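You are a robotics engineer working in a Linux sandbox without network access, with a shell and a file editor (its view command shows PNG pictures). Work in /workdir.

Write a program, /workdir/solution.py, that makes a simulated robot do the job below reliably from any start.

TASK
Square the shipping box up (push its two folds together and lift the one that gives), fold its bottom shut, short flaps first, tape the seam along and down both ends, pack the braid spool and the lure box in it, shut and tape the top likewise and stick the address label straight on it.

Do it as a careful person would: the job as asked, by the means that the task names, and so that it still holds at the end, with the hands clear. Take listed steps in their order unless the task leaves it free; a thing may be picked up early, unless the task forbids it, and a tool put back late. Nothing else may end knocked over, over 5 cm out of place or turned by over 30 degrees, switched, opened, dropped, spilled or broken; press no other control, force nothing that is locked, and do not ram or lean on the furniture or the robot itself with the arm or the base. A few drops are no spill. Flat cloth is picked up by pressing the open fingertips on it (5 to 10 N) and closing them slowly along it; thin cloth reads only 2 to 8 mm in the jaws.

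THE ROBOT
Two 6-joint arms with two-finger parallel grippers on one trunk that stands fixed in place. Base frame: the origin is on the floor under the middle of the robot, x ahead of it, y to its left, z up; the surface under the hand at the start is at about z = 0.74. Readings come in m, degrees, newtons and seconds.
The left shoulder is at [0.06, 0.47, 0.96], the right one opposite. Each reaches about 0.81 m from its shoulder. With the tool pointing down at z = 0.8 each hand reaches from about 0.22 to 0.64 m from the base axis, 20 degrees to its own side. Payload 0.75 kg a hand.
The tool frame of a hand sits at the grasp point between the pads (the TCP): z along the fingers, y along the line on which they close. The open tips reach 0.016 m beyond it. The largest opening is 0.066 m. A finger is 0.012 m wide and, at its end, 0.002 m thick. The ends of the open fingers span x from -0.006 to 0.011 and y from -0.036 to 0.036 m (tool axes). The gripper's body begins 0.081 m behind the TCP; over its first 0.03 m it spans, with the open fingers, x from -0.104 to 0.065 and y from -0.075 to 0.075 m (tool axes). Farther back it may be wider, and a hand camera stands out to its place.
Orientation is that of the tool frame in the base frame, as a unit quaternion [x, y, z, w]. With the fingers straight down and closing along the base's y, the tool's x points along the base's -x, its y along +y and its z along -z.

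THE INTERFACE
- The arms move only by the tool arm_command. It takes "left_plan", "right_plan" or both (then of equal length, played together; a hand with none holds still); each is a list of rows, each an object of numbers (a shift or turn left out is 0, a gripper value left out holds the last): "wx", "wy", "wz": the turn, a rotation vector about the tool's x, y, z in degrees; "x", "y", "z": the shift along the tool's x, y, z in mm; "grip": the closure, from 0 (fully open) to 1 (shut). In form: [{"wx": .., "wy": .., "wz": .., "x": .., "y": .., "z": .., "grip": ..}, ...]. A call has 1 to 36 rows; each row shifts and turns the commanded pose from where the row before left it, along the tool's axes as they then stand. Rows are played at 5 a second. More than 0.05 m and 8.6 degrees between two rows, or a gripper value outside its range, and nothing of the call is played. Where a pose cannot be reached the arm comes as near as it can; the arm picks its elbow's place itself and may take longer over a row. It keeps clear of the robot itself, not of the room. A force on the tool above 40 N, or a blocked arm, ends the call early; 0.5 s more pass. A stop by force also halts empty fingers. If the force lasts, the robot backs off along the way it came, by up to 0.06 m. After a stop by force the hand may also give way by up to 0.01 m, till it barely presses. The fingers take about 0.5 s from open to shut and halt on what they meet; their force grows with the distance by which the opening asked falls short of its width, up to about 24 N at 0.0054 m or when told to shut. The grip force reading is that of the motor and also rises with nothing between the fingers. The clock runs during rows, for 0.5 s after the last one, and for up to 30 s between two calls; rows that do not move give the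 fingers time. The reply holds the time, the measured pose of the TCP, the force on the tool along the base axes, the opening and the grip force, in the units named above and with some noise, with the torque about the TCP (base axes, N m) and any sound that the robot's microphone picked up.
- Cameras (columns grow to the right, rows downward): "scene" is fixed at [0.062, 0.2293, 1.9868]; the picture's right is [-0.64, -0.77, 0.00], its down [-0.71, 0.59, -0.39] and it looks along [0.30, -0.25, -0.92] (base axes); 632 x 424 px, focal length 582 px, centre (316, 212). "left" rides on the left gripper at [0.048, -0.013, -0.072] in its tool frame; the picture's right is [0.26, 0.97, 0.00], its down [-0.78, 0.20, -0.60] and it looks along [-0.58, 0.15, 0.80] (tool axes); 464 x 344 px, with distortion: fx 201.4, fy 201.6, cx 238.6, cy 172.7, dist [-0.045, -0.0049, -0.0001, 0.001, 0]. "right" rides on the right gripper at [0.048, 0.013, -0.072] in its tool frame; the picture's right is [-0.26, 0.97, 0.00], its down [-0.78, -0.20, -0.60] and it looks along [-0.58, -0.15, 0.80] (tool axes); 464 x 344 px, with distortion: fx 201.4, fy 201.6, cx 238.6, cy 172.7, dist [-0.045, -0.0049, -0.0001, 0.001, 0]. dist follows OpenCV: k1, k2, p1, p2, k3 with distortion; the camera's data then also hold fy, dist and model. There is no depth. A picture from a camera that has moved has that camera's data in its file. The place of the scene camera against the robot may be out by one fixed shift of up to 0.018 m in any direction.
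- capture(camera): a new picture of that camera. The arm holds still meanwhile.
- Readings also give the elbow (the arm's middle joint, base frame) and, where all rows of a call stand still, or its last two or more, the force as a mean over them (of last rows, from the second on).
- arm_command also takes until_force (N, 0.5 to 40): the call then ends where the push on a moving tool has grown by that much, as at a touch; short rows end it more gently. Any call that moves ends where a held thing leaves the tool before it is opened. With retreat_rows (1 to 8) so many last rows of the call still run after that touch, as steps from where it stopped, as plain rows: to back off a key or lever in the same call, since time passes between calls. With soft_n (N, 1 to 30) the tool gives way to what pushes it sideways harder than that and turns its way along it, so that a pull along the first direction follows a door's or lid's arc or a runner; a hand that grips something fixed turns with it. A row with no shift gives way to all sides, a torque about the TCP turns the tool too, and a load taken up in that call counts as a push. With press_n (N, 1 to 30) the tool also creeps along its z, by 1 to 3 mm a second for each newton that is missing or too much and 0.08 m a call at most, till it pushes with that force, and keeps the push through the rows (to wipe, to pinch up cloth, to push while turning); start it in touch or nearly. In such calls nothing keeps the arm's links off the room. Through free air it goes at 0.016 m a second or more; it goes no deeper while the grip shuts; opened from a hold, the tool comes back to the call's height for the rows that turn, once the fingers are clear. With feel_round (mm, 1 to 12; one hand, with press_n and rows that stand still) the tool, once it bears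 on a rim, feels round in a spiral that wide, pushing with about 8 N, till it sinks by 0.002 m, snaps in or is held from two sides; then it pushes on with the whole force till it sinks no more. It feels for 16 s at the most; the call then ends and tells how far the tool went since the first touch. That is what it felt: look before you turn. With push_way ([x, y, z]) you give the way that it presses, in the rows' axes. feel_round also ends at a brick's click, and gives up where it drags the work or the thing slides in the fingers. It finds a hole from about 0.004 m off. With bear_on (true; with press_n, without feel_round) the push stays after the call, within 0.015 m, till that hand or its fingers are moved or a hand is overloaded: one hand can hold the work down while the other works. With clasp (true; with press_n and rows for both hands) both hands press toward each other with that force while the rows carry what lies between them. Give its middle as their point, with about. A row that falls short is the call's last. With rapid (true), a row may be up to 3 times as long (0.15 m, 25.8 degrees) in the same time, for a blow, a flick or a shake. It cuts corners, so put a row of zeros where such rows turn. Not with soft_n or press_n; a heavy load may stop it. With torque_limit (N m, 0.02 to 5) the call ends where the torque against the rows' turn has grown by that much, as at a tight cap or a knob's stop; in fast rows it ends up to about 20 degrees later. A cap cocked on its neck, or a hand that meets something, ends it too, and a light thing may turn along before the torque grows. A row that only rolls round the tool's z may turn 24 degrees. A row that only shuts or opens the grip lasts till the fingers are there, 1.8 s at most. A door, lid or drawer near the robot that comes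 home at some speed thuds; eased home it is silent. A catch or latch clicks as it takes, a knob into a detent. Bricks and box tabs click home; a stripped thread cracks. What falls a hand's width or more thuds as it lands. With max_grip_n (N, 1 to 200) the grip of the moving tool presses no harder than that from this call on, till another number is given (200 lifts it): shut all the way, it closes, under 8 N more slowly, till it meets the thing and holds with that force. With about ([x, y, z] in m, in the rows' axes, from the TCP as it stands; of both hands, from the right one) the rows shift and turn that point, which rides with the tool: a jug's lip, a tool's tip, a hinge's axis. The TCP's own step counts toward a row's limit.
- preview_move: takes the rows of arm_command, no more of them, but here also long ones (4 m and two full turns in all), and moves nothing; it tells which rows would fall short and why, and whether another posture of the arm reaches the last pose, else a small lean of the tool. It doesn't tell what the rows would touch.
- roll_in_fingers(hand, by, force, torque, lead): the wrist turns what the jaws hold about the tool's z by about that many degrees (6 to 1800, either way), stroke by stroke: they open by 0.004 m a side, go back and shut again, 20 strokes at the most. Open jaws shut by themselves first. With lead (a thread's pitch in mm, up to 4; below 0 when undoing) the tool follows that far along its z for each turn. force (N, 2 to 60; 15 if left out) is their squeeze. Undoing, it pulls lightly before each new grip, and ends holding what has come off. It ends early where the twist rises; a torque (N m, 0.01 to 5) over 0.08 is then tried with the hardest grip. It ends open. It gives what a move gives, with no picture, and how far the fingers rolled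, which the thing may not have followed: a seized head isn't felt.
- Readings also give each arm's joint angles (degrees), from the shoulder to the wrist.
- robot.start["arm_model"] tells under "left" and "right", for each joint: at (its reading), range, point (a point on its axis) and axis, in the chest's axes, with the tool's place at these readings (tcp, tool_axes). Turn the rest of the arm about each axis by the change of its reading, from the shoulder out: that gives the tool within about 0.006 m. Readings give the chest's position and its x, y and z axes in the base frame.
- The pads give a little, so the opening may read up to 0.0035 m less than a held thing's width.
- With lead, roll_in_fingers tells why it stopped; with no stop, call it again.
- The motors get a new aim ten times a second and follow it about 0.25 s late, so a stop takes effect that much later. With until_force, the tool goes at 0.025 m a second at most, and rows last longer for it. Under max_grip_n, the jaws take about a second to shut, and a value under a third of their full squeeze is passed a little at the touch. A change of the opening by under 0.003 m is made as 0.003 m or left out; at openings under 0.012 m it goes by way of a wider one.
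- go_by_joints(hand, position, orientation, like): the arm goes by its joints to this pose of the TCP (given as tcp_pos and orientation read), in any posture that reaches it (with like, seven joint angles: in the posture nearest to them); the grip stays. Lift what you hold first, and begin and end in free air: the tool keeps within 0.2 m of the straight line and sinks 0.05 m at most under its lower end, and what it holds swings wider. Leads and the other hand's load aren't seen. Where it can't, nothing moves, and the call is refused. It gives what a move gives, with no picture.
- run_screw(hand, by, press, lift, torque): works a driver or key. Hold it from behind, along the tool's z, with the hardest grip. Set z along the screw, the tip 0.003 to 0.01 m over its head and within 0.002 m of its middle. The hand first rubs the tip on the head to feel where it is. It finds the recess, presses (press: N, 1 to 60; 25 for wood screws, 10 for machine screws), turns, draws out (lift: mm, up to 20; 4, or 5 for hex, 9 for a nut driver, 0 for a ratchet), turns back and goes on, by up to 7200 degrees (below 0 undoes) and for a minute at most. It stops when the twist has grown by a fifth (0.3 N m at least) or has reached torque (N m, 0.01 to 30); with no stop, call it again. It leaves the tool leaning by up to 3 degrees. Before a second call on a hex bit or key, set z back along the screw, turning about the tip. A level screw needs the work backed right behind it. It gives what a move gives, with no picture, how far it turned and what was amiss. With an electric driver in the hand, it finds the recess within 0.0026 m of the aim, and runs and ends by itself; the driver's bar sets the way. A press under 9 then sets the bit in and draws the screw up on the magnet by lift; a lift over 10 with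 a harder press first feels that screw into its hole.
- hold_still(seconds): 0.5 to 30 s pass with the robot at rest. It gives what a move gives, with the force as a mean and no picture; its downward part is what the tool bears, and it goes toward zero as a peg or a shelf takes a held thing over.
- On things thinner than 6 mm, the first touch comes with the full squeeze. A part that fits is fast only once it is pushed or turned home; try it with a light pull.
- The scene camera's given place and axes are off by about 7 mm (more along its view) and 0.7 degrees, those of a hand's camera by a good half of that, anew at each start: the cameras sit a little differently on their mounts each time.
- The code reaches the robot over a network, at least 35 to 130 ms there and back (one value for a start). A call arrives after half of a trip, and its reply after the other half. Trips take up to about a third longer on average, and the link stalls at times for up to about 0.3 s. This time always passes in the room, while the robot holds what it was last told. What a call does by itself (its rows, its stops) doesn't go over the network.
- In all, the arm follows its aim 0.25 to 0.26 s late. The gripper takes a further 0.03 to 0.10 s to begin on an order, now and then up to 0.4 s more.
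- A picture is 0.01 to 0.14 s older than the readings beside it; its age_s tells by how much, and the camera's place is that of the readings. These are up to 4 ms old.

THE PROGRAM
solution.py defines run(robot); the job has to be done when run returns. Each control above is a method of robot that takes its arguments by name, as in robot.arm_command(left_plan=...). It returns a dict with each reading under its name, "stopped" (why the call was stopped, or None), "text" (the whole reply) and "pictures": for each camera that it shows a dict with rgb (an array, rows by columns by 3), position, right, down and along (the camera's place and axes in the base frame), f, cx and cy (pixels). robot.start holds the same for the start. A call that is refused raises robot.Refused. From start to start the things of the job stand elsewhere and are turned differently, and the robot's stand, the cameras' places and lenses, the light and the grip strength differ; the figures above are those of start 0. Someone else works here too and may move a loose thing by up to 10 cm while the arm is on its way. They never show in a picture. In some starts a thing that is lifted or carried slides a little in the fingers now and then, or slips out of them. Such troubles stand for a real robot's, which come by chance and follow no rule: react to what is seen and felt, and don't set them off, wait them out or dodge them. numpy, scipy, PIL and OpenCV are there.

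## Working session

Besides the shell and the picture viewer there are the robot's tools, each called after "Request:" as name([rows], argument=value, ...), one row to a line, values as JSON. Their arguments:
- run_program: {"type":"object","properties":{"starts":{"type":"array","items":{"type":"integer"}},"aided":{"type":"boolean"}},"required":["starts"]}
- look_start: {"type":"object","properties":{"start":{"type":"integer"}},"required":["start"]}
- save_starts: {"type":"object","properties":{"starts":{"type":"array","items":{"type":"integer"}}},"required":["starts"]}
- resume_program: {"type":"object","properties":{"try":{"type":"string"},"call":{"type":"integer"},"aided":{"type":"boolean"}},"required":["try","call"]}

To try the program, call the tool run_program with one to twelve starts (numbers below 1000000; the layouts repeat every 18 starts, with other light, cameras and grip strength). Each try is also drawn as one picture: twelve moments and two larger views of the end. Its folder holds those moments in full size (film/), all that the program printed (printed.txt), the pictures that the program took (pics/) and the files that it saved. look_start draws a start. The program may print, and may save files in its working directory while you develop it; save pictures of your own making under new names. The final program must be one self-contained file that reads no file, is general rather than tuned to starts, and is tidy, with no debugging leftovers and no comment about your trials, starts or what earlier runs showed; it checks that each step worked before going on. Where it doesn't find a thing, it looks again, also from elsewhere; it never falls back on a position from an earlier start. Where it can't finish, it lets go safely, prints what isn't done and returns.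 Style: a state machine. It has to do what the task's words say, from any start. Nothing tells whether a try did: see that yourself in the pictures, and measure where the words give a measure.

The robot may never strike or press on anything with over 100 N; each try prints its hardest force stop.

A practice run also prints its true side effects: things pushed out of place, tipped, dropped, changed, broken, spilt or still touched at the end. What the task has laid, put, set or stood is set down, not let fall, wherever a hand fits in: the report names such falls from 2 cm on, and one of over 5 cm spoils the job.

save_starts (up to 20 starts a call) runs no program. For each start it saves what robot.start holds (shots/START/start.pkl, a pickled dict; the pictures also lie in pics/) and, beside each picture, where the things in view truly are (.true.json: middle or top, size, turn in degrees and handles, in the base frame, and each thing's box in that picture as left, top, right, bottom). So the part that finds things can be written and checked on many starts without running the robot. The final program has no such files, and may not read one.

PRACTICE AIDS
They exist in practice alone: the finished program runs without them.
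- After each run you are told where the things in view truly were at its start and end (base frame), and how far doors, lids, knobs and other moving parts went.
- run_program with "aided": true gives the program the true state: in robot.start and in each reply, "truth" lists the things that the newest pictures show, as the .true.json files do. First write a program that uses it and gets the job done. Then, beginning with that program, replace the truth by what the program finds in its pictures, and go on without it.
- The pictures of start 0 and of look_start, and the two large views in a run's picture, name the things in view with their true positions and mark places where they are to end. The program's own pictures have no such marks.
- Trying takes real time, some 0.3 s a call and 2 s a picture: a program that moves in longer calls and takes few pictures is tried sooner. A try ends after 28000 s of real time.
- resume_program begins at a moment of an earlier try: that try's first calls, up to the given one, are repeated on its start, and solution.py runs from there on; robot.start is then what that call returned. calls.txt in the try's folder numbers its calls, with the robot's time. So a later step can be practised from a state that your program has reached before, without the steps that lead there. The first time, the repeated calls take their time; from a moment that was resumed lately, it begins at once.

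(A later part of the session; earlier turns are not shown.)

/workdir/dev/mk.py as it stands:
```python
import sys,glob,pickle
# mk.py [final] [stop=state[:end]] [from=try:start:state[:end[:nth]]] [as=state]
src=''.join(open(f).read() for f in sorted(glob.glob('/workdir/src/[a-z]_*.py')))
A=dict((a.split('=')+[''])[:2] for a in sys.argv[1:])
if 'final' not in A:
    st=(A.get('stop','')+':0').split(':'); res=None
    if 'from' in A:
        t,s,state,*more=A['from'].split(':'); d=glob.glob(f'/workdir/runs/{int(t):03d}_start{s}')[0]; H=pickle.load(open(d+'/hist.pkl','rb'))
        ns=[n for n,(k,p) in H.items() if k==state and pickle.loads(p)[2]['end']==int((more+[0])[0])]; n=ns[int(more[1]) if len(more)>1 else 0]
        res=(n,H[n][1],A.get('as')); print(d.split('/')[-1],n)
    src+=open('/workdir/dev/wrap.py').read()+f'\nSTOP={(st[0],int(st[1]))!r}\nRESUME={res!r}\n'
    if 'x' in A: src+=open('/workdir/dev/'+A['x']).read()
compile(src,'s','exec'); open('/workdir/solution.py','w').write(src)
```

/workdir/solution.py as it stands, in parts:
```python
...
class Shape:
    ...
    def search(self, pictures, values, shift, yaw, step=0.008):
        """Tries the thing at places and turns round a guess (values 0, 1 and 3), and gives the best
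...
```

Request:
run_program(starts=[85,86,87,88,89,90,93,95,96,97,98,99], aided=true)

```text
start 85: the program ran to its end; ended at 1367 s after 726 calls; force stops 0; side effects: none; picture: runs/125_start85/film.png
truly, at the start (base frame, m): braid spool middle [0.429, 0.101, 0.76], turned 48.0 degrees; shipping box inside top [0.414, -0.137, 0.828], turned -84.0 degrees; lure box middle [0.316, 0.144, 0.757], turned 75.0 degrees; address label middle [0.55, 0.08, 0.815], turned -87.0 degrees; shipping box front bottom flap middle [0.365, -0.142, 0.742], turned to 0.0 degrees (shut 90.0, open 0.0); shipping box left bottom flap middle [0.366, -0.107, 0.749], turned to 0.0 degrees (shut 90.0, open 0.0); shipping box back bottom flap middle [0.383, -0.311, 0.752], turned to 0.0 degrees (shut 90.0, open 0.0); shipping box left wall middle [0.455, -0.097, 0.749], turned to 2.0 degrees (shut 90.0, open 0.0); shipping box back wall middle [0.476, -0.301, 0.752], turned to 178.0 degrees (shut 90.0, open 0.0); shipping box front top flap middle [0.552, -0.123, 0.742], turned to 0.0 degrees (shut 90.0, open 0.0); shipping box left top flap middle [0.545, -0.088, 0.749], turned to 0.0 degrees (shut 90.0, open 0.0); shipping box back top flap middle [0.569, -0.292, 0.752], turned to 0.0 degrees (shut 90.0, open 0.0); red tape gun middle [0.441, -0.52, 0.769], turned 15.0 degrees; leaflet middle [0.75, -0.236, 0.873], turned -99.0 degrees; label feeder middle [0.576, 0.081, 0.777], turned -87.0 degrees
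truly, at the end (base frame, m): shipping box middle [0.421, -0.061, 0.792], turned -28.0 degrees; address label middle [0.401, -0.104, 0.845], turned -119.0 degrees; black crank grip middle [0.48, 0.435, 0.766], turned -90.0 degrees; red tape gun middle [0.446, -0.524, 0.769], turned 13.0 degrees; flanged drag sleeve middle [0.48, 0.52, 0.759], turned -90.0 degrees; gold cap nut middle [0.55, 0.45, 0.757], turned -90.0 degrees; black drag washer middle [0.55, 0.52, 0.759], turned -90.0 degrees; parts board middle [0.555, 0.535, 0.751], turned -90.0 degrees; shipping box back wall middle [0.343, -0.216, 0.792], turned to 91.9 degrees (shut 90.0, open 0.0); shipping box back top flap middle [0.364, -0.178, 0.843], turned to 90.1 degrees (shut 90.0, open 0.0); crank arm middle [0.623, 0.46, 0.772], turned 180.0 degrees; shipping box right top flap middle [0.451, -0.177, 0.839], turned to 90.0 degrees (shut 90.0, open 0.0)
truly, parts that move: shipping box front bottom flap turns from 90 (shut) to 0 (open) degrees: 0 at the start, -10.6 to 90.3 on the way, 90 at the end; shipping box left bottom flap turns from 90 (shut) to 0 (open) degrees: 0 at the start, 0 to 143.6 on the way, 89.7 at the end; shipping box back bottom flap turns from 90 (shut) to 0 (open) degrees: 0 at the start, -11.5 to 90.3 on the way, 90 at the end; shipping box left wall turns from 90 (shut) to 0 (open) degrees: 2 at the start, 2 to 135 on the way, 88.1 at the end; shipping box back wall turns from 90 (shut) to 0 (open) degrees: 178 at the start, 45 to 178 on the way, 91.9 at the end; shipping box front top flap turns from 90 (shut) to 0 (open) degrees: 0 at the start, 0 to 90.3 on the way, 90.3 at the end; shipping box left top flap turns from 90 (shut) to 0 (open) degrees: 0 at the start, -1.3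 to 143.3 on the way, 90 at the end; shipping box back top flap turns from 90 (shut) to 0 (open) degrees: 0 at the start, -1.4 to 90.3 on the way, 90.1 at the end
Trouble in return_gun: stopped in row 5 (right hand): the held thing left the tool; the commanded pose is now the measured one
The box is packed, taped and labelled.

start 86: the program ran to its end; ended at 1081 s after 568 calls; force stops 0; side effects: none; picture: runs/125_start86/film.png
truly, at the start (base frame, m): shipping box middle [0.38, -0.106, 0.742], turned -88.0 degrees; braid spool middle [0.457, 0.135, 0.76], turned -109.0 degrees; shipping box inside top [0.336, -0.108, 0.828], turned -88.0 degrees; lure box middle [0.36, 0.125, 0.757], turned -87.0 degrees; address label middle [0.611, 0.128, 0.815], turned -84.0 degrees; shipping box back wall middle [0.386, -0.276, 0.752], turned to 178.0 degrees (shut 90.0, open 0.0); shipping box back bottom flap middle [0.293, -0.279, 0.752], turned to 0.0 degrees (shut 90.0, open 0.0); shipping box left wall middle [0.379, -0.071, 0.749], turned to 2.0 degrees (shut 90.0, open 0.0); shipping box back top flap middle [0.48, -0.272, 0.752], turned to 0.0 degrees (shut 90.0, open 0.0); shipping box front bottom flap middle [0.286, -0.109, 0.742], turned to 0.0 degrees (shut 90.0, open 0.0); shipping box left bottom flap middle [0.289, -0.074, 0.749], turned to 0.0 degrees (shut 90.0, open 0.0); shipping box front top flap middle [0.474, -0.102, 0.742], turned to 0.0 degrees (shut 90.0, open 0.0); shipping box left top flap middle [0.469, -0.067, 0.749], turned to 0.0 degrees (shut 90.0, open 0.0); label feeder middle [0.637, 0.131, 0.777], turned -84.0 degrees; black crank grip middle [0.48, 0.485, 0.766], turned -90.0 degrees; leaflet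 middle [0.752, -0.178, 0.873], turned -82.0 degrees
truly, at the end (base frame, m): address label middle [0.408, -0.062, 0.845], turned -122.0 degrees; black crank grip middle [0.48, 0.485, 0.766], turned -90.0 degrees; flanged drag sleeve middle [0.48, 0.57, 0.759], turned -90.0 degrees; red tape gun middle [0.516, -0.548, 0.77], turned -20.0 degrees; gold cap nut middle [0.55, 0.5, 0.757], turned -90.0 degrees; black drag washer middle [0.55, 0.57, 0.759], turned -90.0 degrees; parts board middle [0.555, 0.585, 0.751], turned -90.0 degrees; crank arm middle [0.623, 0.51, 0.772], turned 180.0 degrees
truly, parts that move: shipping box back wall turns from 90 (shut) to 0 (open) degrees: 178 at the start, 45 to 178 on the way, 90.8 at the end; shipping box back bottom flap turns from 90 (shut) to 0 (open) degrees: 0 at the start, -14 to 90.3 on the way, 90 at the end; shipping box left wall turns from 90 (shut) to 0 (open) degrees: 2 at the start, 2 to 135 on the way, 89.2 at the end; shipping box back top flap turns from 90 (shut) to 0 (open) degrees: 0 at the start, -3 to 90.3 on the way, 90.1 at the end; shipping box front bottom flap turns from 90 (shut) to 0 (open) degrees: 0 at the start, -13.4 to 90.3 on the way, 90 at the end; shipping box left bottom flap turns from 90 (shut) to 0 (open) degrees: 0 at the start, 0 to 144.4 on the way, 89.7 at the end; shipping box front top flap turns from 90 (shut) to 0 (open) degrees: 0 at the start, -0.2 to 90.3 on the way, 90.3 at the end; shipping box left top flap turns from 90 (shut) to 0 (open) degrees: 0 at the start, -1.5 to 143.4 on the way, 90 at the end
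The box is packed, taped and labelled.

start 87: the program ran to its end; ended at 1105 s after 563 calls; force stops 0; side effects: none; picture: runs/125_start87/film.png
truly, at the start (base frame, m): shipping box middle [0.433, -0.046, 0.742], turned -99.0 degrees; braid spool middle [0.493, 0.196, 0.76], turned 94.0 degrees; shipping box inside top [0.389, -0.039, 0.828], turned -99.0 degrees; lure box middle [0.34, 0.194, 0.757], turned -90.0 degrees; address label middle [0.642, 0.171, 0.815], turned -92.0 degrees; shipping box back bottom flap middle [0.313, -0.199, 0.752], turned to 0.0 degrees (shut 90.0, open 0.0); shipping box back wall middle [0.406, -0.214, 0.752], turned to 178.0 degrees (shut 90.0, open 0.0); shipping box front bottom flap middle [0.34, -0.032, 0.742], turned to 0.0 degrees (shut 90.0, open 0.0); shipping box left bottom flap middle [0.349, 0.003, 0.749], turned to 0.0 degrees (shut 90.0, open 0.0); shipping box left wall middle [0.438, -0.012, 0.749], turned to 2.0 degrees (shut 90.0, open 0.0); shipping box back top flap middle [0.498, -0.229, 0.752], turned to 0.0 degrees (shut 90.0, open 0.0); shipping box front top flap middle [0.525, -0.061, 0.742], turned to 0.0 degrees (shut 90.0, open 0.0); shipping box left top flap middle [0.527, -0.026, 0.749], turned to 0.0 degrees (shut 90.0, open 0.0); label feeder middle [0.668, 0.171, 0.777], turned -92.0 degrees; red tape gun middle [0.456, -0.421, 0.769], turned -5.0 degrees; black crank grip middle [0.48, 0.535, 0.766], turned -90.0 degrees
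truly, at the end (base frame, m): shipping box middle [0.45, -0.029, 0.792], turned -36.0 degrees; address label middle [0.424, -0.065, 0.845], turned -125.0 degrees; black crank grip middle [0.48, 0.535, 0.766], turned -90.0 degrees; red tape gun middle [0.458, -0.424, 0.769], turned -6.0 degrees; flanged drag sleeve middle [0.48, 0.62, 0.759], turned -90.0 degrees; gold cap nut middle [0.55, 0.55, 0.757], turned -90.0 degrees; black drag washer middle [0.55, 0.62, 0.759], turned -90.0 degrees
truly, parts that move: shipping box back bottom flap turns from 90 (shut) to 0 (open) degrees: 0 at the start, -13 to 90.3 on the way, 90 at the end; shipping box back wall turns from 90 (shut) to 0 (open) degrees: 178 at the start, 45 to 178 on the way, 92 at the end; shipping box front bottom flap turns from 90 (shut) to 0 (open) degrees: 0 at the start, -10.7 to 90.3 on the way, 90 at the end; shipping box left bottom flap turns from 90 (shut) to 0 (open) degrees: 0 at the start, 0 to 144.4 on the way, 89.7 at the end; shipping box left wall turns from 90 (shut) to 0 (open) degrees: 2 at the start, 2 to 135 on the way, 88 at the end; shipping box back top flap turns from 90 (shut) to 0 (open) degrees: 0 at the start, -1.9 to 90.3 on the way, 90.1 at the end; shipping box front top flap turns from 90 (shut) to 0 (open) degrees: 0 at the start, 0 to 90.3 on the way, 90.3 at the end; shipping box left top flap turns from 90 (shut) to 0 (open) degrees: 0 at the start, -1.6 to 143.3 on the way, 90 at the end
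The box is packed, taped and labelled.

start 88: the program ran to its end; ended at 1173 s after 604 calls; force stops 0; side effects: none; picture: runs/125_start88/film.png
truly, at the start (base frame, m): shipping box middle [0.463, -0.073, 0.742], turned -73.0 degrees; braid spool middle [0.438, 0.17, 0.76], turned 127.0 degrees; shipping box inside top [0.42, -0.086, 0.828], turned -73.0 degrees; lure box middle [0.329, 0.174, 0.757], turned -110.0 degrees; address label middle [0.553, 0.155, 0.815], turned -93.0 degrees; shipping box left bottom flap middle [0.367, -0.066, 0.749], turned to 0.0 degrees (shut 90.0, open 0.0); shipping box front bottom flap middle [0.373, -0.101, 0.742], turned to 0.0 degrees (shut 90.0, open 0.0); shipping box left wall middle [0.453, -0.04, 0.749], turned to 2.0 degrees (shut 90.0, open 0.0); shipping box back bottom flap middle [0.423, -0.263, 0.752], turned to 0.0 degrees (shut 90.0, open 0.0); shipping box back wall middle [0.513, -0.236, 0.752], turned to 178.0 degrees (shut 90.0, open 0.0); shipping box left top flap middle [0.539, -0.014, 0.749], turned to 0.0 degrees (shut 90.0, open 0.0); shipping box front top flap middle [0.553, -0.046, 0.742], turned to 0.0 degrees (shut 90.0, open 0.0); label feeder middle [0.579, 0.153, 0.777], turned -93.0 degrees; shipping box back top flap middle [0.602, -0.208, 0.752], turned to 0.0 degrees (shut 90.0, open 0.0)
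truly, at the end (base frame, m): shipping box middle [0.45, -0.03, 0.792], turned -35.0 degrees; address label middle [0.424, -0.068, 0.845], turned -124.0 degrees; black crank grip middle [0.48, 0.535, 0.766], turned -90.0 degrees; flanged drag sleeve middle [0.48, 0.62, 0.759], turned -90.0 degrees; gold cap nut middle [0.55, 0.55, 0.757], turned -90.0 degrees; red tape gun middle [0.529, -0.417, 0.769], turned 13.0 degrees; black drag washer middle [0.55, 0.62, 0.759], turned -90.0 degrees
truly, parts that move: shipping box left bottom flap turns from 90 (shut) to 0 (open) degrees: 0 at the start, 0 to 144.2 on the way, 89.7 at the end; shipping box front bottom flap turns from 90 (shut) to 0 (open) degrees: 0 at the start, -10.3 to 90.3 on the way, 90 at the end; shipping box left wall turns from 90 (shut) to 0 (open) degrees: 2 at the start, 2 to 135 on the way, 88.1 at the end; shipping box back bottom flap turns from 90 (shut) to 0 (open) degrees: 0 at the start, -10.5 to 90.3 on the way, 90 at the end; shipping box back wall turns from 90 (shut) to 0 (open) degrees: 178 at the start, 45 to 178 on the way, 91.9 at the end; shipping box left top flap turns from 90 (shut) to 0 (open) degrees: 0 at the start, -1.1 to 143.2 on the way, 90 at the end; shipping box front top flap turns from 90 (shut) to 0 (open) degrees: 0 at the start, -2.4 to 90.3 on the way, 90.3 at the end; shipping box back top flap turns from 90 (shut) to 0 (open) degrees: 0 at the start, -2 to 90.3 on the way, 89.9 at the end
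The box is packed, taped and labelled.

start 89: the program ran to its end; ended at 1155 s after 607 calls; force stops 0; side effects: none; picture: runs/125_start89/film.png
truly, at the start (base frame, m): shipping box middle [0.447, -0.12, 0.742], turned -83.0 degrees; braid spool middle [0.433, 0.094, 0.76], turned -19.0 degrees; shipping box inside top [0.402, -0.125, 0.828], turned -83.0 degrees; lure box middle [0.399, 0.208, 0.757], turned 146.0 degrees; address label middle [0.59, 0.139, 0.815], turned -88.0 degrees; shipping box left bottom flap middle [0.353, -0.096, 0.749], turned to 0.0 degrees (shut 90.0, open 0.0); shipping box front bottom flap middle [0.353, -0.131, 0.742], turned to 0.0 degrees (shut 90.0, open 0.0); label feeder middle [0.616, 0.14, 0.777], turned -88.0 degrees; shipping box left wall middle [0.443, -0.085, 0.749], turned to 2.0 degrees (shut 90.0, open 0.0); shipping box back bottom flap middle [0.373, -0.3, 0.752], turned to 0.0 degrees (shut 90.0, open 0.0); shipping box left top flap middle [0.532, -0.075, 0.749], turned to 0.0 degrees (shut 90.0, open 0.0); shipping box back wall middle [0.466, -0.289, 0.752], turned to 178.0 degrees (shut 90.0, open 0.0); shipping box front top flap middle [0.54, -0.11, 0.742], turned to 0.0 degrees (shut 90.0, open 0.0); black crank grip middle [0.53, 0.485, 0.766], turned -90.0 degrees; shipping box back top flap middle [0.559, -0.278, 0.752], turned to 0.0 degrees (shut 90.0, open 0.0); gold cap nut middle [0.6, 0.5, 0.757], turned -90.0 degrees
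truly, at the end (base frame, m): shipping box middle [0.441, -0.032, 0.792], turned -32.0 degrees; address label middle [0.417, -0.077, 0.845], turned -122.0 degrees; black crank grip middle [0.53, 0.485, 0.766], turned -90.0 degrees; flanged drag sleeve middle [0.53, 0.57, 0.759], turned -90.0 degrees; red tape gun middle [0.555, -0.489, 0.769], turned 20.0 degrees; gold cap nut middle [0.6, 0.5, 0.757], turned -90.0 degrees; black drag washer middle [0.6, 0.57, 0.759], turned -90.0 degrees; shipping box back wall middle [0.354, -0.183, 0.792], turned to 92.0 degrees (shut 90.0, open 0.0)
truly, parts that move: shipping box left bottom flap turns from 90 (shut) to 0 (open) degrees: 0 at the start, 0 to 144.6 on the way, 89.7 at the end; shipping box front bottom flap turns from 90 (shut) to 0 (open) degrees: 0 at the start, -11.5 to 90.3 on the way, 90 at the end; shipping box left wall turns from 90 (shut) to 0 (open) degrees: 2 at the start, 2 to 135 on the way, 88 at the end; shipping box back bottom flap turns from 90 (shut) to 0 (open) degrees: 0 at the start, -11.8 to 90.3 on the way, 90 at the end; shipping box left top flap turns from 90 (shut) to 0 (open) degrees: 0 at the start, -1.1 to 143.4 on the way, 90 at the end; shipping box back wall turns from 90 (shut) to 0 (open) degrees: 178 at the start, 45 to 178 on the way, 92 at the end; shipping box front top flap turns from 90 (shut) to 0 (open) degrees: 0 at the start, -0.1 to 90.3 on the way, 90.3 at the end; shipping box back top flap turns from 90 (shut) to 0 (open) degrees: 0 at the start, -1.2 to 90.3 on the way, 90 at the end
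The box is packed, taped and labelled.

start 90: the program ran to its end; ended at 1318 s after 674 calls; force stops 0; side effects: none; picture: runs/125_start90/film.png
truly, at the start (base frame, m): braid spool middle [0.358, 0.067, 0.76], turned -87.0 degrees; shipping box inside top [0.355, -0.09, 0.828], turned -90.0 degrees; lure box middle [0.29, 0.14, 0.757], turned -87.0 degrees; address label middle [0.52, 0.14, 0.815], turned -90.0 degrees; shipping box back bottom flap middle [0.306, -0.26, 0.752], turned to 0.0 degrees (shut 90.0, open 0.0); shipping box front bottom flap middle [0.306, -0.09, 0.742], turned to 0.0 degrees (shut 90.0, open 0.0); shipping box left bottom flap middle [0.31, -0.055, 0.749], turned to 0.0 degrees (shut 90.0, open 0.0); shipping box back wall middle [0.4, -0.26, 0.752], turned to 178.0 degrees (shut 90.0, open 0.0); shipping box left wall middle [0.4, -0.055, 0.749], turned to 2.0 degrees (shut 90.0, open 0.0); label feeder middle [0.546, 0.14, 0.777], turned -90.0 degrees; shipping box back top flap middle [0.494, -0.26, 0.752], turned to 0.0 degrees (shut 90.0, open 0.0); shipping box front top flap middle [0.494, -0.09, 0.742], turned to 0.0 degrees (shut 90.0, open 0.0); shipping box left top flap middle [0.49, -0.055, 0.749], turned to 0.0 degrees (shut 90.0, open 0.0); red tape gun middle [0.414, -0.491, 0.769], turned 10.0 degrees; black crank grip middle [0.43, 0.485, 0.766], turned -90.0 degrees
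truly, at the end (base frame, m): shipping box middle [0.456, -0.023, 0.792], turned -35.0 degrees; address label middle [0.434, -0.064, 0.845], turned -126.0 degrees; black crank grip middle [0.43, 0.485, 0.766], turned -90.0 degrees; red tape gun middle [0.42, -0.493, 0.769], turned 9.0 degrees; flanged drag sleeve middle [0.43, 0.57, 0.759], turned -90.0 degrees; gold cap nut middle [0.5, 0.5, 0.757], turned -90.0 degrees; black drag washer middle [0.5, 0.57, 0.759], turned -90.0 degrees; parts board middle [0.505, 0.585, 0.751], turned -90.0 degrees; crank arm middle [0.573, 0.51, 0.772], turned 180.0 degrees
truly, parts that move: shipping box back bottom flap turns from 90 (shut) to 0 (open) degrees: 0 at the start, -12.9 to 90.3 on the way, 90 at the end; shipping box front bottom flap turns from 90 (shut) to 0 (open) degrees: 0 at the start, -10.8 to 90.3 on the way, 90 at the end; shipping box left bottom flap turns from 90 (shut) to 0 (open) degrees: 0 at the start, 0 to 144.5 on the way, 89.7 at the end; shipping box back wall turns from 90 (shut) to 0 (open) degrees: 178 at the start, 45 to 178 on the way, 91.8 at the end; shipping box left wall turns from 90 (shut) to 0 (open) degrees: 2 at the start, 2 to 135 on the way, 88.2 at the end; shipping box back top flap turns from 90 (shut) to 0 (open) degrees: 0 at the start, -1.9 to 90.3 on the way, 90.1 at the end; shipping box front top flap turns from 90 (shut) to 0 (open) degrees: 0 at the start, -0.3 to 90.3 on the way, 90.3 at the end; shipping box left top flap turns from 90 (shut) to 0 (open) degrees: 0 at the start, -1.5 to 142.9 on the way, 90 at the end
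Trouble in fetch_gun: stopped in row 17 (right hand): the held thing left the tool; the commanded pose is now the measured one
The box is packed, taped and labelled.

start 93: the program ran to its end; ended at 1141 s after 589 calls; force stops 0; side effects: none; picture: runs/125_start93/film.png
truly, at the start (base frame, m): shipping box middle [0.4, -0.14, 0.742], turned -90.0 degrees; braid spool middle [0.383, 0.111, 0.76], turned -95.0 degrees; shipping box inside top [0.355, -0.14, 0.828], turned -90.0 degrees; lure box middle [0.283, 0.071, 0.757], turned 96.0 degrees; address label middle [0.52, 0.09, 0.815], turned -90.0 degrees; shipping box back wall middle [0.4, -0.31, 0.752], turned to 178.0 degrees (shut 90.0, open 0.0); shipping box back bottom flap middle [0.306, -0.31, 0.752], turned to 0.0 degrees (shut 90.0, open 0.0); shipping box back top flap middle [0.494, -0.31, 0.752], turned to 0.0 degrees (shut 90.0, open 0.0); shipping box front bottom flap middle [0.306, -0.14, 0.742], turned to 0.0 degrees (shut 90.0, open 0.0); shipping box left wall middle [0.4, -0.105, 0.749], turned to 2.0 degrees (shut 90.0, open 0.0); shipping box left bottom flap middle [0.31, -0.105, 0.749], turned to 0.0 degrees (shut 90.0, open 0.0); shipping box front top flap middle [0.494, -0.14, 0.742], turned to 0.0 degrees (shut 90.0, open 0.0); shipping box left top flap middle [0.49, -0.105, 0.749], turned to 0.0 degrees (shut 90.0, open 0.0); label feeder middle [0.546, 0.09, 0.777], turned -90.0 degrees; red tape gun middle [0.414, -0.541, 0.769], turned 10.0 degrees; leaflet middle [0.734, -0.225, 0.873], turned -90.0 degrees
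truly, at the end (base frame, m): shipping box middle [0.413, -0.063, 0.792], turned -27.0 degrees; address label middle [0.398, -0.106, 0.845], turned -117.0 degrees; black crank grip middle [0.43, 0.435, 0.766], turned -90.0 degrees; flanged drag sleeve middle [0.43, 0.52, 0.759], turned -90.0 degrees; red tape gun middle [0.421, -0.544, 0.769], turned 10.0 degrees; gold cap nut middle [0.5, 0.45, 0.757], turned -90.0 degrees; black drag washer middle [0.5, 0.52, 0.759], turned -90.0 degrees; parts board middle [0.505, 0.535, 0.751], turned -90.0 degrees; crank arm middle [0.573, 0.46, 0.772], turned 180.0 degrees; shipping box back top flap middle [0.36, -0.182, 0.843], turned to 90.1 degrees (shut 90.0, open 0.0); shipping box back wall middle [0.341, -0.221, 0.792], turned to 92.2 degrees (shut 90.0, open 0.0); shipping box right top flap middle [0.447, -0.179, 0.839], turned to 90.0 degrees (shut 90.0, open 0.0)
truly, parts that move: shipping box back wall turns from 90 (shut) to 0 (open) degrees: 178 at the start, 45 to 178 on the way, 92.2 at the end; shipping box back bottom flap turns from 90 (shut) to 0 (open) degrees: 0 at the start, -10.8 to 90.3 on the way, 90 at the end; shipping box back top flap turns from 90 (shut) to 0 (open) degrees: 0 at the start, -1.1 to 90.3 on the way, 90.1 at the end; shipping box front bottom flap turns from 90 (shut) to 0 (open) degrees: 0 at the start, -10.2 to 90.3 on the way, 90 at the end; shipping box left wall turns from 90 (shut) to 0 (open) degrees: 2 at the start, 2 to 135 on the way, 87.8 at the end; shipping box left bottom flap turns from 90 (shut) to 0 (open) degrees: 0 at the start, 0 to 144.4 on the way, 89.7 at the end; shipping box front top flap turns from 90 (shut) to 0 (open) degrees: 0 at the start, -0.4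 to 90.3 on the way, 90.3 at the end; shipping box left top flap turns from 90 (shut) to 0 (open) degrees: 0 at the start, -1.2 to 143.8 on the way, 90 at the end
The box is packed, taped and labelled.

start 95: the program ran to its end; ended at 1153 s after 577 calls; force stops 0; side effects: none; picture: runs/125_start95/film.png
truly, at the start (base frame, m): shipping box middle [0.385, -0.166, 0.742], turned -77.0 degrees; braid spool middle [0.399, 0.04, 0.76], turned 93.0 degrees; shipping box inside top [0.341, -0.176, 0.828], turned -77.0 degrees; lure box middle [0.338, 0.146, 0.757], turned -33.0 degrees; address label middle [0.56, 0.111, 0.815], turned -92.0 degrees; shipping box left wall middle [0.377, -0.132, 0.749], turned to 2.0 degrees (shut 90.0, open 0.0); shipping box left bottom flap middle [0.289, -0.152, 0.749], turned to 0.0 degrees (shut 90.0, open 0.0); shipping box front bottom flap middle [0.293, -0.187, 0.742], turned to 0.0 degrees (shut 90.0, open 0.0); shipping box left top flap middle [0.464, -0.112, 0.749], turned to 0.0 degrees (shut 90.0, open 0.0); shipping box front top flap middle [0.476, -0.145, 0.742], turned to 0.0 degrees (shut 90.0, open 0.0); shipping box back wall middle [0.423, -0.332, 0.752], turned to 178.0 degrees (shut 90.0, open 0.0); shipping box back bottom flap middle [0.331, -0.353, 0.752], turned to 0.0 degrees (shut 90.0, open 0.0); shipping box back top flap middle [0.514, -0.311, 0.752], turned to 0.0 degrees (shut 90.0, open 0.0); label feeder middle [0.586, 0.11, 0.777], turned -92.0 degrees; leaflet middle [0.725, -0.243, 0.873], turned -92.0 degrees; red tape gun middle [0.414, -0.545, 0.769], turned 7.0 degrees
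truly, at the end (base frame, m): address label middle [0.417, -0.063, 0.845], turned -125.0 degrees; black crank grip middle [0.43, 0.435, 0.766], turned -90.0 degrees; flanged drag sleeve middle [0.43, 0.52, 0.759], turned -90.0 degrees; red tape gun middle [0.421, -0.555, 0.769], turned 4.0 degrees; gold cap nut middle [0.5, 0.45, 0.757], turned -90.0 degrees; black drag washer middle [0.5, 0.52, 0.759], turned -90.0 degrees; parts board middle [0.505, 0.535, 0.751], turned -90.0 degrees; crank arm middle [0.573, 0.46, 0.772], turned 180.0 degrees
truly, parts that move: shipping box left wall turns from 90 (shut) to 0 (open) degrees: 2 at the start, 2 to 135 on the way, 88 at the end; shipping box left bottom flap turns from 90 (shut) to 0 (open) degrees: 0 at the start, 0 to 144.4 on the way, 89.7 at the end; shipping box front bottom flap turns from 90 (shut) to 0 (open) degrees: 0 at the start, -11.6 to 90.3 on the way, 90 at the end; shipping box left top flap turns from 90 (shut) to 0 (open) degrees: 0 at the start, -1.5 to 143.5 on the way, 90 at the end; shipping box front top flap turns from 90 (shut) to 0 (open) degrees: 0 at the start, -1.5 to 90.3 on the way, 90.3 at the end; shipping box back wall turns from 90 (shut) to 0 (open) degrees: 178 at the start, 45 to 178 on the way, 92 at the end; shipping box back bottom flap turns from 90 (shut) to 0 (open) degrees: 0 at the start, -12.3 to 90.3 on the way, 90 at the end; shipping box back top flap turns from 90 (shut) to 0 (open) degrees: 0 at the start, -2.3 to 90.3 on the way, 90.2 at the end
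The box is packed, taped and labelled.

start 96: the program ran to its end; ended at 1127 s after 582 calls; force stops 0; side effects: none; picture: runs/125_start96/film.png
truly, at the start (base frame, m): shipping box middle [0.329, -0.102, 0.742], turned -75.0 degrees; braid spool middle [0.303, 0.188, 0.76], turned 84.0 degrees; shipping box inside top [0.286, -0.114, 0.828], turned -75.0 degrees; lure box middle [0.405, 0.12, 0.757], turned -109.0 degrees; address label middle [0.552, 0.164, 0.815], turned -93.0 degrees; shipping box left wall middle [0.32, -0.069, 0.749], turned to 2.0 degrees (shut 90.0, open 0.0); shipping box left bottom flap middle [0.233, -0.092, 0.749], turned to 0.0 degrees (shut 90.0, open 0.0); shipping box front bottom flap middle [0.239, -0.127, 0.742], turned to 0.0 degrees (shut 90.0, open 0.0); shipping box left top flap middle [0.407, -0.045, 0.749], turned to 0.0 degrees (shut 90.0, open 0.0); shipping box front top flap middle [0.42, -0.078, 0.742], turned to 0.0 degrees (shut 90.0, open 0.0); label feeder middle [0.578, 0.163, 0.777], turned -93.0 degrees; shipping box back wall middle [0.374, -0.266, 0.752], turned to 178.0 degrees (shut 90.0, open 0.0); shipping box back bottom flap middle [0.283, -0.291, 0.752], turned to 0.0 degrees (shut 90.0, open 0.0); shipping box back top flap middle [0.464, -0.242, 0.752], turned to 0.0 degrees (shut 90.0, open 0.0); black crank grip middle [0.43, 0.485, 0.766], turned -90.0 degrees; gold cap nut middle [0.5, 0.5, 0.757], turned -90.0 degrees
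truly, at the end (base frame, m): address label middle [0.41, -0.077, 0.845], turned -125.0 degrees; black crank grip middle [0.43, 0.485, 0.766], turned -90.0 degrees; red tape gun middle [0.432, -0.535, 0.769], turned -2.0 degrees; flanged drag sleeve middle [0.43, 0.57, 0.759], turned -90.0 degrees; gold cap nut middle [0.5, 0.5, 0.757], turned -90.0 degrees; black drag washer middle [0.5, 0.57, 0.759], turned -90.0 degrees; parts board middle [0.505, 0.585, 0.751], turned -90.0 degrees; crank arm middle [0.573, 0.51, 0.772], turned 180.0 degrees; shipping box back wall middle [0.338, -0.181, 0.792], turned to 90.9 degrees (shut 90.0, open 0.0); shipping box back top flap middle [0.362, -0.145, 0.843], turned to 90.2 degrees (shut 90.0, open 0.0)
truly, parts that move: shipping box left wall turns from 90 (shut) to 0 (open) degrees: 2 at the start, 2 to 135 on the way, 89.1 at the end; shipping box left bottom flap turns from 90 (shut) to 0 (open) degrees: 0 at the start, 0 to 143.7 on the way, 89.7 at the end; shipping box front bottom flap turns from 90 (shut) to 0 (open) degrees: 0 at the start, -10.8 to 90.3 on the way, 90 at the end; shipping box left top flap turns from 90 (shut) to 0 (open) degrees: 0 at the start, -1.5 to 143.7 on the way, 90 at the end; shipping box front top flap turns from 90 (shut) to 0 (open) degrees: 0 at the start, -0.5 to 90.3 on the way, 90.3 at the end; shipping box back wall turns from 90 (shut) to 0 (open) degrees: 178 at the start, 45 to 178 on the way, 90.9 at the end; shipping box back bottom flap turns from 90 (shut) to 0 (open) degrees: 0 at the start, -11.6 to 90.3 on the way, 90 at the end; shipping box back top flap turns from 90 (shut) to 0 (open) degrees: 0 at the start, -2.2 to 90.3 on the way, 90.2 at the end
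The box is packed, taped and labelled.

start 97: the program ran to its end; ended at 1120 s after 572 calls; force stops 0; side effects: none; picture: runs/125_start97/film.png
truly, at the start (base frame, m): shipping box middle [0.4, -0.09, 0.742], turned -90.0 degrees; braid spool middle [0.394, 0.173, 0.76], turned -99.0 degrees; shipping box inside top [0.355, -0.09, 0.828], turned -90.0 degrees; lure box middle [0.249, 0.2, 0.757], turned 90.0 degrees; address label middle [0.52, 0.14, 0.815], turned -90.0 degrees; label feeder middle [0.546, 0.14, 0.777], turned -90.0 degrees; shipping box front bottom flap middle [0.306, -0.09, 0.742], turned to 0.0 degrees (shut 90.0, open 0.0); shipping box left bottom flap middle [0.31, -0.055, 0.749], turned to 0.0 degrees (shut 90.0, open 0.0); shipping box back bottom flap middle [0.306, -0.26, 0.752], turned to 0.0 degrees (shut 90.0, open 0.0); shipping box left wall middle [0.4, -0.055, 0.749], turned to 2.0 degrees (shut 90.0, open 0.0); shipping box back wall middle [0.4, -0.26, 0.752], turned to 178.0 degrees (shut 90.0, open 0.0); shipping box left top flap middle [0.49, -0.055, 0.749], turned to 0.0 degrees (shut 90.0, open 0.0); shipping box front top flap middle [0.494, -0.09, 0.742], turned to 0.0 degrees (shut 90.0, open 0.0); shipping box back top flap middle [0.494, -0.26, 0.752], turned to 0.0 degrees (shut 90.0, open 0.0); black crank grip middle [0.43, 0.485, 0.766], turned -90.0 degrees; gold cap nut middle [0.5, 0.5, 0.757], turned -90.0 degrees
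truly, at the end (base frame, m): shipping box middle [0.438, -0.025, 0.792], turned -33.0 degrees; address label middle [0.416, -0.063, 0.845], turned -123.0 degrees; black crank grip middle [0.43, 0.485, 0.766], turned -90.0 degrees; red tape gun middle [0.419, -0.493, 0.769], turned 8.0 degrees; flanged drag sleeve middle [0.43, 0.57, 0.759], turned -90.0 degrees; gold cap nut middle [0.5, 0.5, 0.757], turned -90.0 degrees; black drag washer middle [0.5, 0.57, 0.759], turned -90.0 degrees; parts board middle [0.505, 0.585, 0.751], turned -90.0 degrees; crank arm middle [0.573, 0.51, 0.772], turned 180.0 degrees
truly, parts that move: shipping box front bottom flap turns from 90 (shut) to 0 (open) degrees: 0 at the start, -10.6 to 90.3 on the way, 90 at the end; shipping box left bottom flap turns from 90 (shut) to 0 (open) degrees: 0 at the start, 0 to 144.4 on the way, 89.7 at the end; shipping box back bottom flap turns from 90 (shut) to 0 (open) degrees: 0 at the start, -10.4 to 90.3 on the way, 90 at the end; shipping box left wall turns from 90 (shut) to 0 (open) degrees: 2 at the start, 2 to 135 on the way, 88.6 at the end; shipping box back wall turns from 90 (shut) to 0 (open) degrees: 178 at the start, 45 to 178 on the way, 91.4 at the end; shipping box left top flap turns from 90 (shut) to 0 (open) degrees: 0 at the start, -1.4 to 143.6 on the way, 90 at the end; shipping box front top flap turns from 90 (shut) to 0 (open) degrees: 0 at the start, -1.2 to 90.3 on the way, 90.3 at the end; shipping box back top flap turns from 90 (shut) to 0 (open) degrees: 0 at the start, -3.1 to 90.3 on the way, 90.2 at the end
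The box is packed, taped and labelled.

start 98: the program ran to its end; ended at 1140 s after 584 calls; force stops 0; side effects: none; picture: runs/125_start98/film.png
truly, at the start (base frame, m): braid spool middle [0.464, 0.036, 0.76], turned 100.0 degrees; shipping box inside top [0.405, -0.14, 0.828], turned -90.0 degrees; lure box middle [0.363, 0.125, 0.757], turned -11.0 degrees; address label middle [0.57, 0.09, 0.815], turned -90.0 degrees; shipping box front bottom flap middle [0.356, -0.14, 0.742], turned to 0.0 degrees (shut 90.0, open 0.0); shipping box left bottom flap middle [0.36, -0.105, 0.749], turned to 0.0 degrees (shut 90.0, open 0.0); shipping box back bottom flap middle [0.356, -0.31, 0.752], turned to 0.0 degrees (shut 90.0, open 0.0); shipping box left wall middle [0.45, -0.105, 0.749], turned to 2.0 degrees (shut 90.0, open 0.0); shipping box back wall middle [0.45, -0.31, 0.752], turned to 178.0 degrees (shut 90.0, open 0.0); shipping box left top flap middle [0.54, -0.105, 0.749], turned to 0.0 degrees (shut 90.0, open 0.0); shipping box front top flap middle [0.544, -0.14, 0.742], turned to 0.0 degrees (shut 90.0, open 0.0); shipping box back top flap middle [0.544, -0.31, 0.752], turned to 0.0 degrees (shut 90.0, open 0.0); label feeder middle [0.596, 0.09, 0.777], turned -90.0 degrees; red tape gun middle [0.464, -0.541, 0.769], turned 10.0 degrees
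truly, at the end (base frame, m): shipping box middle [0.421, -0.064, 0.792], turned -29.0 degrees; address label middle [0.398, -0.105, 0.845], turned -120.0 degrees; black crank grip middle [0.48, 0.435, 0.766], turned -90.0 degrees; red tape gun middle [0.468, -0.544, 0.769], turned 10.0 degrees; flanged drag sleeve middle [0.48, 0.52, 0.759], turned -90.0 degrees; gold cap nut middle [0.55, 0.45, 0.757], turned -90.0 degrees; black drag washer middle [0.55, 0.52, 0.759], turned -90.0 degrees; parts board middle [0.555, 0.535, 0.751], turned -90.0 degrees; shipping box back wall middle [0.342, -0.218, 0.792], turned to 91.9 degrees (shut 90.0, open 0.0); shipping box back top flap middle [0.363, -0.18, 0.843], turned to 90.1 degrees (shut 90.0, open 0.0); crank arm middle [0.623, 0.46, 0.772], turned 180.0 degrees; shipping box right top flap middle [0.45, -0.18, 0.839], turned to 90.0 degrees (shut 90.0, open 0.0)
truly, parts that move: shipping box front bottom flap turns from 90 (shut) to 0 (open) degrees: 0 at the start, -12.5 to 90.3 on the way, 90 at the end; shipping box left bottom flap turns from 90 (shut) to 0 (open) degrees: 0 at the start, 0 to 143.8 on the way, 89.7 at the end; shipping box back bottom flap turns from 90 (shut) to 0 (open) degrees: 0 at the start, -13.1 to 90.3 on the way, 90 at the end; shipping box left wall turns from 90 (shut) to 0 (open) degrees: 2 at the start, 2 to 135 on the way, 88.1 at the end; shipping box back wall turns from 90 (shut) to 0 (open) degrees: 178 at the start, 45 to 178 on the way, 91.9 at the end; shipping box left top flap turns from 90 (shut) to 0 (open) degrees: 0 at the start, -1.5 to 143 on the way, 90 at the end; shipping box front top flap turns from 90 (shut) to 0 (open) degrees: 0 at the start, -0.6 to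 90.3 on the way, 90.3 at the end; shipping box back top flap turns from 90 (shut) to 0 (open) degrees: 0 at the start, -1.6 to 90.3 on the way, 90.1 at the end
The box is packed, taped and labelled.

start 99: the program ran to its end; ended at 1095 s after 570 calls; force stops 0; side effects: none; picture: runs/125_start99/film.png
truly, at the start (base frame, m): shipping box middle [0.342, -0.052, 0.742], turned -74.0 degrees; braid spool middle [0.404, 0.209, 0.76], turned 34.0 degrees; shipping box inside top [0.299, -0.065, 0.828], turned -74.0 degrees; lure box middle [0.3, 0.275, 0.757], turned 68.0 degrees; address label middle [0.563, 0.175, 0.815], turned -92.0 degrees; shipping box left wall middle [0.332, -0.019, 0.749], turned to 2.0 degrees (shut 90.0, open 0.0); shipping box left bottom flap middle [0.246, -0.044, 0.749], turned to 0.0 degrees (shut 90.0, open 0.0); shipping box left top flap middle [0.418, 0.006, 0.749], turned to 0.0 degrees (shut 90.0, open 0.0); shipping box front bottom flap middle [0.252, -0.078, 0.742], turned to 0.0 degrees (shut 90.0, open 0.0); shipping box front top flap middle [0.432, -0.026, 0.742], turned to 0.0 degrees (shut 90.0, open 0.0); shipping box back wall middle [0.389, -0.216, 0.752], turned to 178.0 degrees (shut 90.0, open 0.0); shipping box back bottom flap middle [0.299, -0.242, 0.752], turned to 0.0 degrees (shut 90.0, open 0.0); shipping box back top flap middle [0.479, -0.19, 0.752], turned to 0.0 degrees (shut 90.0, open 0.0); label feeder middle [0.589, 0.174, 0.777], turned -92.0 degrees; black crank grip middle [0.43, 0.535, 0.766], turned -90.0 degrees; red tape gun middle [0.417, -0.408, 0.769], turned 4.0 degrees
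truly, at the end (base frame, m): address label middle [0.424, -0.066, 0.845], turned -127.0 degrees; black crank grip middle [0.43, 0.535, 0.766], turned -90.0 degrees; red tape gun middle [0.429, -0.415, 0.769], turned -4.0 degrees; gold cap nut middle [0.5, 0.55, 0.757], turned -90.0 degrees; flanged drag sleeve middle [0.43, 0.62, 0.759], turned -90.0 degrees; black drag washer middle [0.5, 0.62, 0.759], turned -90.0 degrees; crank arm middle [0.573, 0.56, 0.772], turned 180.0 degrees; parts board middle [0.505, 0.635, 0.751], turned -90.0 degrees
truly, parts that move: shipping box left wall turns from 90 (shut) to 0 (open) degrees: 2 at the start, 2 to 135 on the way, 87.9 at the end; shipping box left bottom flap turns from 90 (shut) to 0 (open) degrees: 0 at the start, 0 to 144.3 on the way, 89.7 at the end; shipping box left top flap turns from 90 (shut) to 0 (open) degrees: 0 at the start, -0.9 to 143.7 on the way, 90 at the end; shipping box front bottom flap turns from 90 (shut) to 0 (open) degrees: 0 at the start, -11.4 to 90.3 on the way, 90 at the end; shipping box front top flap turns from 90 (shut) to 0 (open) degrees: 0 at the start, -0.4 to 90.3 on the way, 90.3 at the end; shipping box back wall turns from 90 (shut) to 0 (open) degrees: 178 at the start, 45 to 178 on the way, 92.1 at the end; shipping box back bottom flap turns from 90 (shut) to 0 (open) degrees: 0 at the start, -11.8 to 90.3 on the way, 90 at the end; shipping box back top flap turns from 90 (shut) to 0 (open) degrees: 0 at the start, -1.2 to 90.3 on the way, 90.1 at the end
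The box is packed, taped and labelled.
```

```bash
cd /workdir; cp -r src src_125; for r in 125_start85 116_start54; do echo $r; grep -v " cap \|fit " runs/$r/log.txt | awk '/^== /{s=$2} s=="return_gun"' | grep -B7 "left the tool" | sed 's/||.*//' | cut -c1-150; done; echo; grep -v " cap \|fit " runs/125_start90/log.txt | grep -B4 "left the tool" | sed 's/||.*//' | cut -c1-150; dev/S 125 85 90 88 89 | sed 's/(LIM.-[0-9]*) //g; s/| .*//' | cut -c1-700
```

```text
125_start85
#507 t975 |l 302 420 1050 e 2 0 0 F 5 -1 2 w65.5 g0
#508 t978 |r 242 -228 1110 e 0 3 4 F 2 4 -1 w22.0 g24 GUN 16 -4 -8 psi 47 de -3 Q -101 -185 72 tilt -3 off 5
#509 t980 |r 411 -341 1150 e 0 -3 -3 F -6 1 -8 w22.0 g24 GUN 17 -4 -7 psi 48 de -3 Q 104 -192 110 tilt -3 off 4
#510 t988 |r 396 -532 1069 e 5 17 -1 F -5 1 -7 w21.8 g23 GUN 14 3 -2 psi 44 de -1 Q 329 -226 103 tilt 24 off 42 
#511 t989 |r 388 -549 1068 e -2 0 -2 F -6 2 -8 w21.8 g25 GUN 15 3 -3 psi 44 de -1 
      roller 364 -286 94 held 16 0 -5 46 aside -200
#513 t991 |r 437 -539 966 e -22 -4 51 F -0 -0 0 w0.0 g16 
    !! stopped in row 5 (right hand): the held thing left the tool; the commanded pose is now the measured one ['heard: thud']
116_start54
#522 t993 |l 301 420 1051 e 1 0 1 F 5 -1 2 w65.6 g0
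#523 t996 |r 234 -234 1109 e 2 4 1 F 2 4 -1 w21.9 g25 GUN 14 1 2 psi 40 de -2 Q -107 -190 66 tilt -2 off 2
#524 t998 |r 402 -347 1152 e 3 -1 -3 F -5 -0 -8 w21.9 g24 GUN 13 -2 2 psi 41 de -1 Q 100 -199 109 tilt -1 off 1
#525 t1005 |r 400 -509 1072 e 4 15 2 F -7 1 -7 w21.8 g24 GUN 15 1 6 psi 38 de 1 Q 318 -224 82 tilt 23 off 35 
#526 t1006 |r 396 -523 1068 e 0 1 -2 F -7 2 -8 w21.8 g24 GUN 15 1 6 psi 39 de 0 Q 347 -281 71 tilt 31 off 24
      roller 345 -281 64 held 14 -1 7 42 aside -200
#528 t1008 |r 428 -510 960 e -5 -3 28 F -3 0 -0 w0.0 g20 
    !! stopped in row 5 (right hand): the held thing left the tool; the commanded pose is now the measured one ['heard: thud']

#250 t522 |r 364 -516 768 e 0 1 1 F 0 1 2 w65.9 g0
#251 t527 |r 362 -517 767 e -2 0 0 F -1 1 4 w21.8 g10 GUN -3 -1 -2 psi 90 de 1
      GAS right -3/0.81 -50/0.29 50/0.30 True
#253 t531 |r 439 -502 911 e -12 0 -6 F 0 0 1 w5.1 g0 
    !! stopped in row 17 (right hand): the held thing left the tool; the commanded pose is now the measured one []
85: Su0 PlBl44 PuFo69 LiFo80 ChOp110 PiFl115 LiBl119 TaFrFl124 OpBo131 ChSq138 FoShFl142 FoLoFl152 ChFl188 FeGu189 StTa202 FiTa226 ReGu264 ChGu277 ChTa279 TuOv284 PlBo303 (T-60,0,Fa) PiIt308 PlIt322 PiIt336 PlIt351 ShEn365 FoShFl369 ShEn375 FoShFl379 FoLoFl389 ChFl425 FeGu426 StTa438 FiTa465 ReGu505 (#513thud) (#513stopped in row 5 (right hand): the held thing left the tool; the com) (TROUBLE in return_gun) Re513 ReGu516 ChGu518 FeGu520 ReGu532 ChGu542 ChTa544 (T-122,14,Fa) (T-122,30,Fa) HoFl550 ChFl557 FeGu558 StTa571 FiTa595 ReGu635 ChGu648 ChTa650 PiLa656 MaRo660 PiLa666 LaLa683 PrLa706 Le725 #726 
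88: Su0 PlBl44 PuFo69 LiFo79 ChOp109 PiFl114 LiBl118 TaFrFl122 OpBo129 ChSq136 FoShFl140 FoLoFl150 ChFl186 FeGu187 StTa201 FiTa225 ReGu263 ChGu276 ChTa278 TuOv283 PlBo302 (T-60,0,Fa) PiIt307 PlIt322 PiIt336 PlIt351 ShEn365 FoShFl369 ShEn375 FoShFl379 FoShFl389 ShEn395 FoShFl399 FoLoFl409 ChFl445 FeGu446 StTa460 FiTa484 ReGu526 ChGu539 ChTa541 PiLa546 LaLa562 PrLa584 Le603 #604 
89: Su0 PlBl44 PuFo67 LiFo78 ChOp108 PiFl113 LiBl118 TaFrFl123 OpBo130 ChSq137 FoShFl141 ShEn147 FoShFl151 FoLoFl161 ChFl197 FeGu198 StTa212 FiTa236 ReGu274 ChGu287 ChTa289 TuOv295 PlBo315 (T-60,0,Fa) PiIt320 PlIt334 PiIt348 PlBo361 (T-60,0,Fa) PiIt366 PlIt380 ShEn394 FoShFl398 ShEn404 FoShFl408 FoLoFl418 ChFl454 FeGu455 StTa469 FiTa493 ReGu529 ChGu542 ChTa544 PiLa550 LaLa565 PrLa587 Le606 #607 
90: Su0 PlBl44 PuFo68 LiFo78 ChOp92 PlBl97 PuFo123 LiFo134 ChOp164 PiFl169 LiBl173 TaFrFl177 OpBo184 ChSq191 FoShFl195 FoLoFl205 ChFl241 FeGu242 (#253stopped in row 17 (right hand): the held thing left the tool; the co) (TROUBLE in fetch_gun) Re253 ReGu258 ChGu260 FeGu262 ReGu274 ChGu284 ChTa286 (T-100,0,Fa) (T-60,0,Fa) (T-20,0,Fa) (T20,0,Fa) (T60,0,Fa) (T100,0,Fa) (T-122,14,Fa) (T-122,30,Fa) (T-122,47,Fa) (T122,14,Fa) (T122,30,Fa) (T122,47,Fa) HoFl291 ChFl298 FeGu299 StTa312 FiTa337 ReGu369 ChGu382 ChTa384 TuOv389 PlBo408 (T-60,0,Fa) PiIt413 PlIt425 PiIt439 PlIt450 ShEn464 FoShFl468 ShEn474 FoShFl478 FoLoFl488 ChFl524 FeGu525 StTa539 FiTa563 ReGu595 ChGu608 ChTa610 PiLa615 LaLa632 PrLa654 L
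```

```bash
cd /workdir; python3 dev/mk.py final; wc -l solution.py; awk 'length>120{print FILENAME": "FNR" too long"}' solution.py; python3 -m pyflakes solution.py 2>&1 | head; python3 - <<'E'
import re,ast,collections
s=open('/workdir/solution.py').read(); t=ast.parse(s)
words=collections.Counter(re.findall(r'[A-Za-z_][A-Za-z_0-9]*',s))
names=set()
for n in ast.walk(t):
    if isinstance(n,(ast.FunctionDef,ast.ClassDef)): names.add(n.name)
    if isinstance(n,ast.Name) and isinstance(n.ctx,ast.Store): names.add(n.id)
    if isinstance(n,ast.Attribute) and isinstance(n.ctx,ast.Store): names.add(n.attr)
print('once:',[n for n in names if words[n]<2])
for f in ast.walk(t):
    if isinstance(f,ast.FunctionDef):
        st={n.id for n in ast.walk(f) if isinstance(n,ast.Name) and isinstance(n.ctx,ast.Store)}|{a.arg for a in f.args.args+f.args.kwonlyargs}
        ld={n.id for n in ast.walk(f) if isinstance(n,ast.Name) and isinstance(n.ctx,ast.Load)}
        u=st-ld-{'_','self'}
        if u: print(f.name,u)
print([l for l in s.split('\n') if re.search(r'truth|open\(|pickle|log\(|\btry \d|start \d|trial',l)])
E
grep -n "#" solution.py | grep -v "# ---" | cut -c1-150
```

```text
2181 solution.py
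python3.13: No module named pyflakes
once: []
['        casts, cast = np.log(pixels[:, [0, 2]] / pixels[:, [1]]), np.zeros(2)', 'def pushed_open(box, corner):', "        hands.append(fold_push('left', pushed_open(slid(goal, 85), 85), 0.008))", '            self.box = pushed_open(slid(box, reached), corner)', '    def check_open(self):']
228:STIFFNESS = V(43, 265, 227, 78, 37, 10.4)       # N m per radian of each joint
229:FRICTION_LAG = V(0.3, 0.55, 0.5, 0.3, 0.15, 0.3)  # degrees by which each joint trails its aim
231:MOST_STRETCH = 0.602  # from the shoulder to the wrist; any farther, and the elbow may snap through
728:# The tape gun's frame sits in its handle where that is gripped: x to the nose, z up as it lies.
739:# Each thing is sought round a place, within a distance and a turn, and hands keep clear of its bulk.
1175:# The joint angles from which each hand's camera looks at the flat box for the calibration.
1191:# Where the job goes on once the hands are free again after trouble in a state, if not in that state itself.
1200:# An item is gripped `offset` from its middle, and set down `along` the box with the hand at a `tilt` to the far wall.
```

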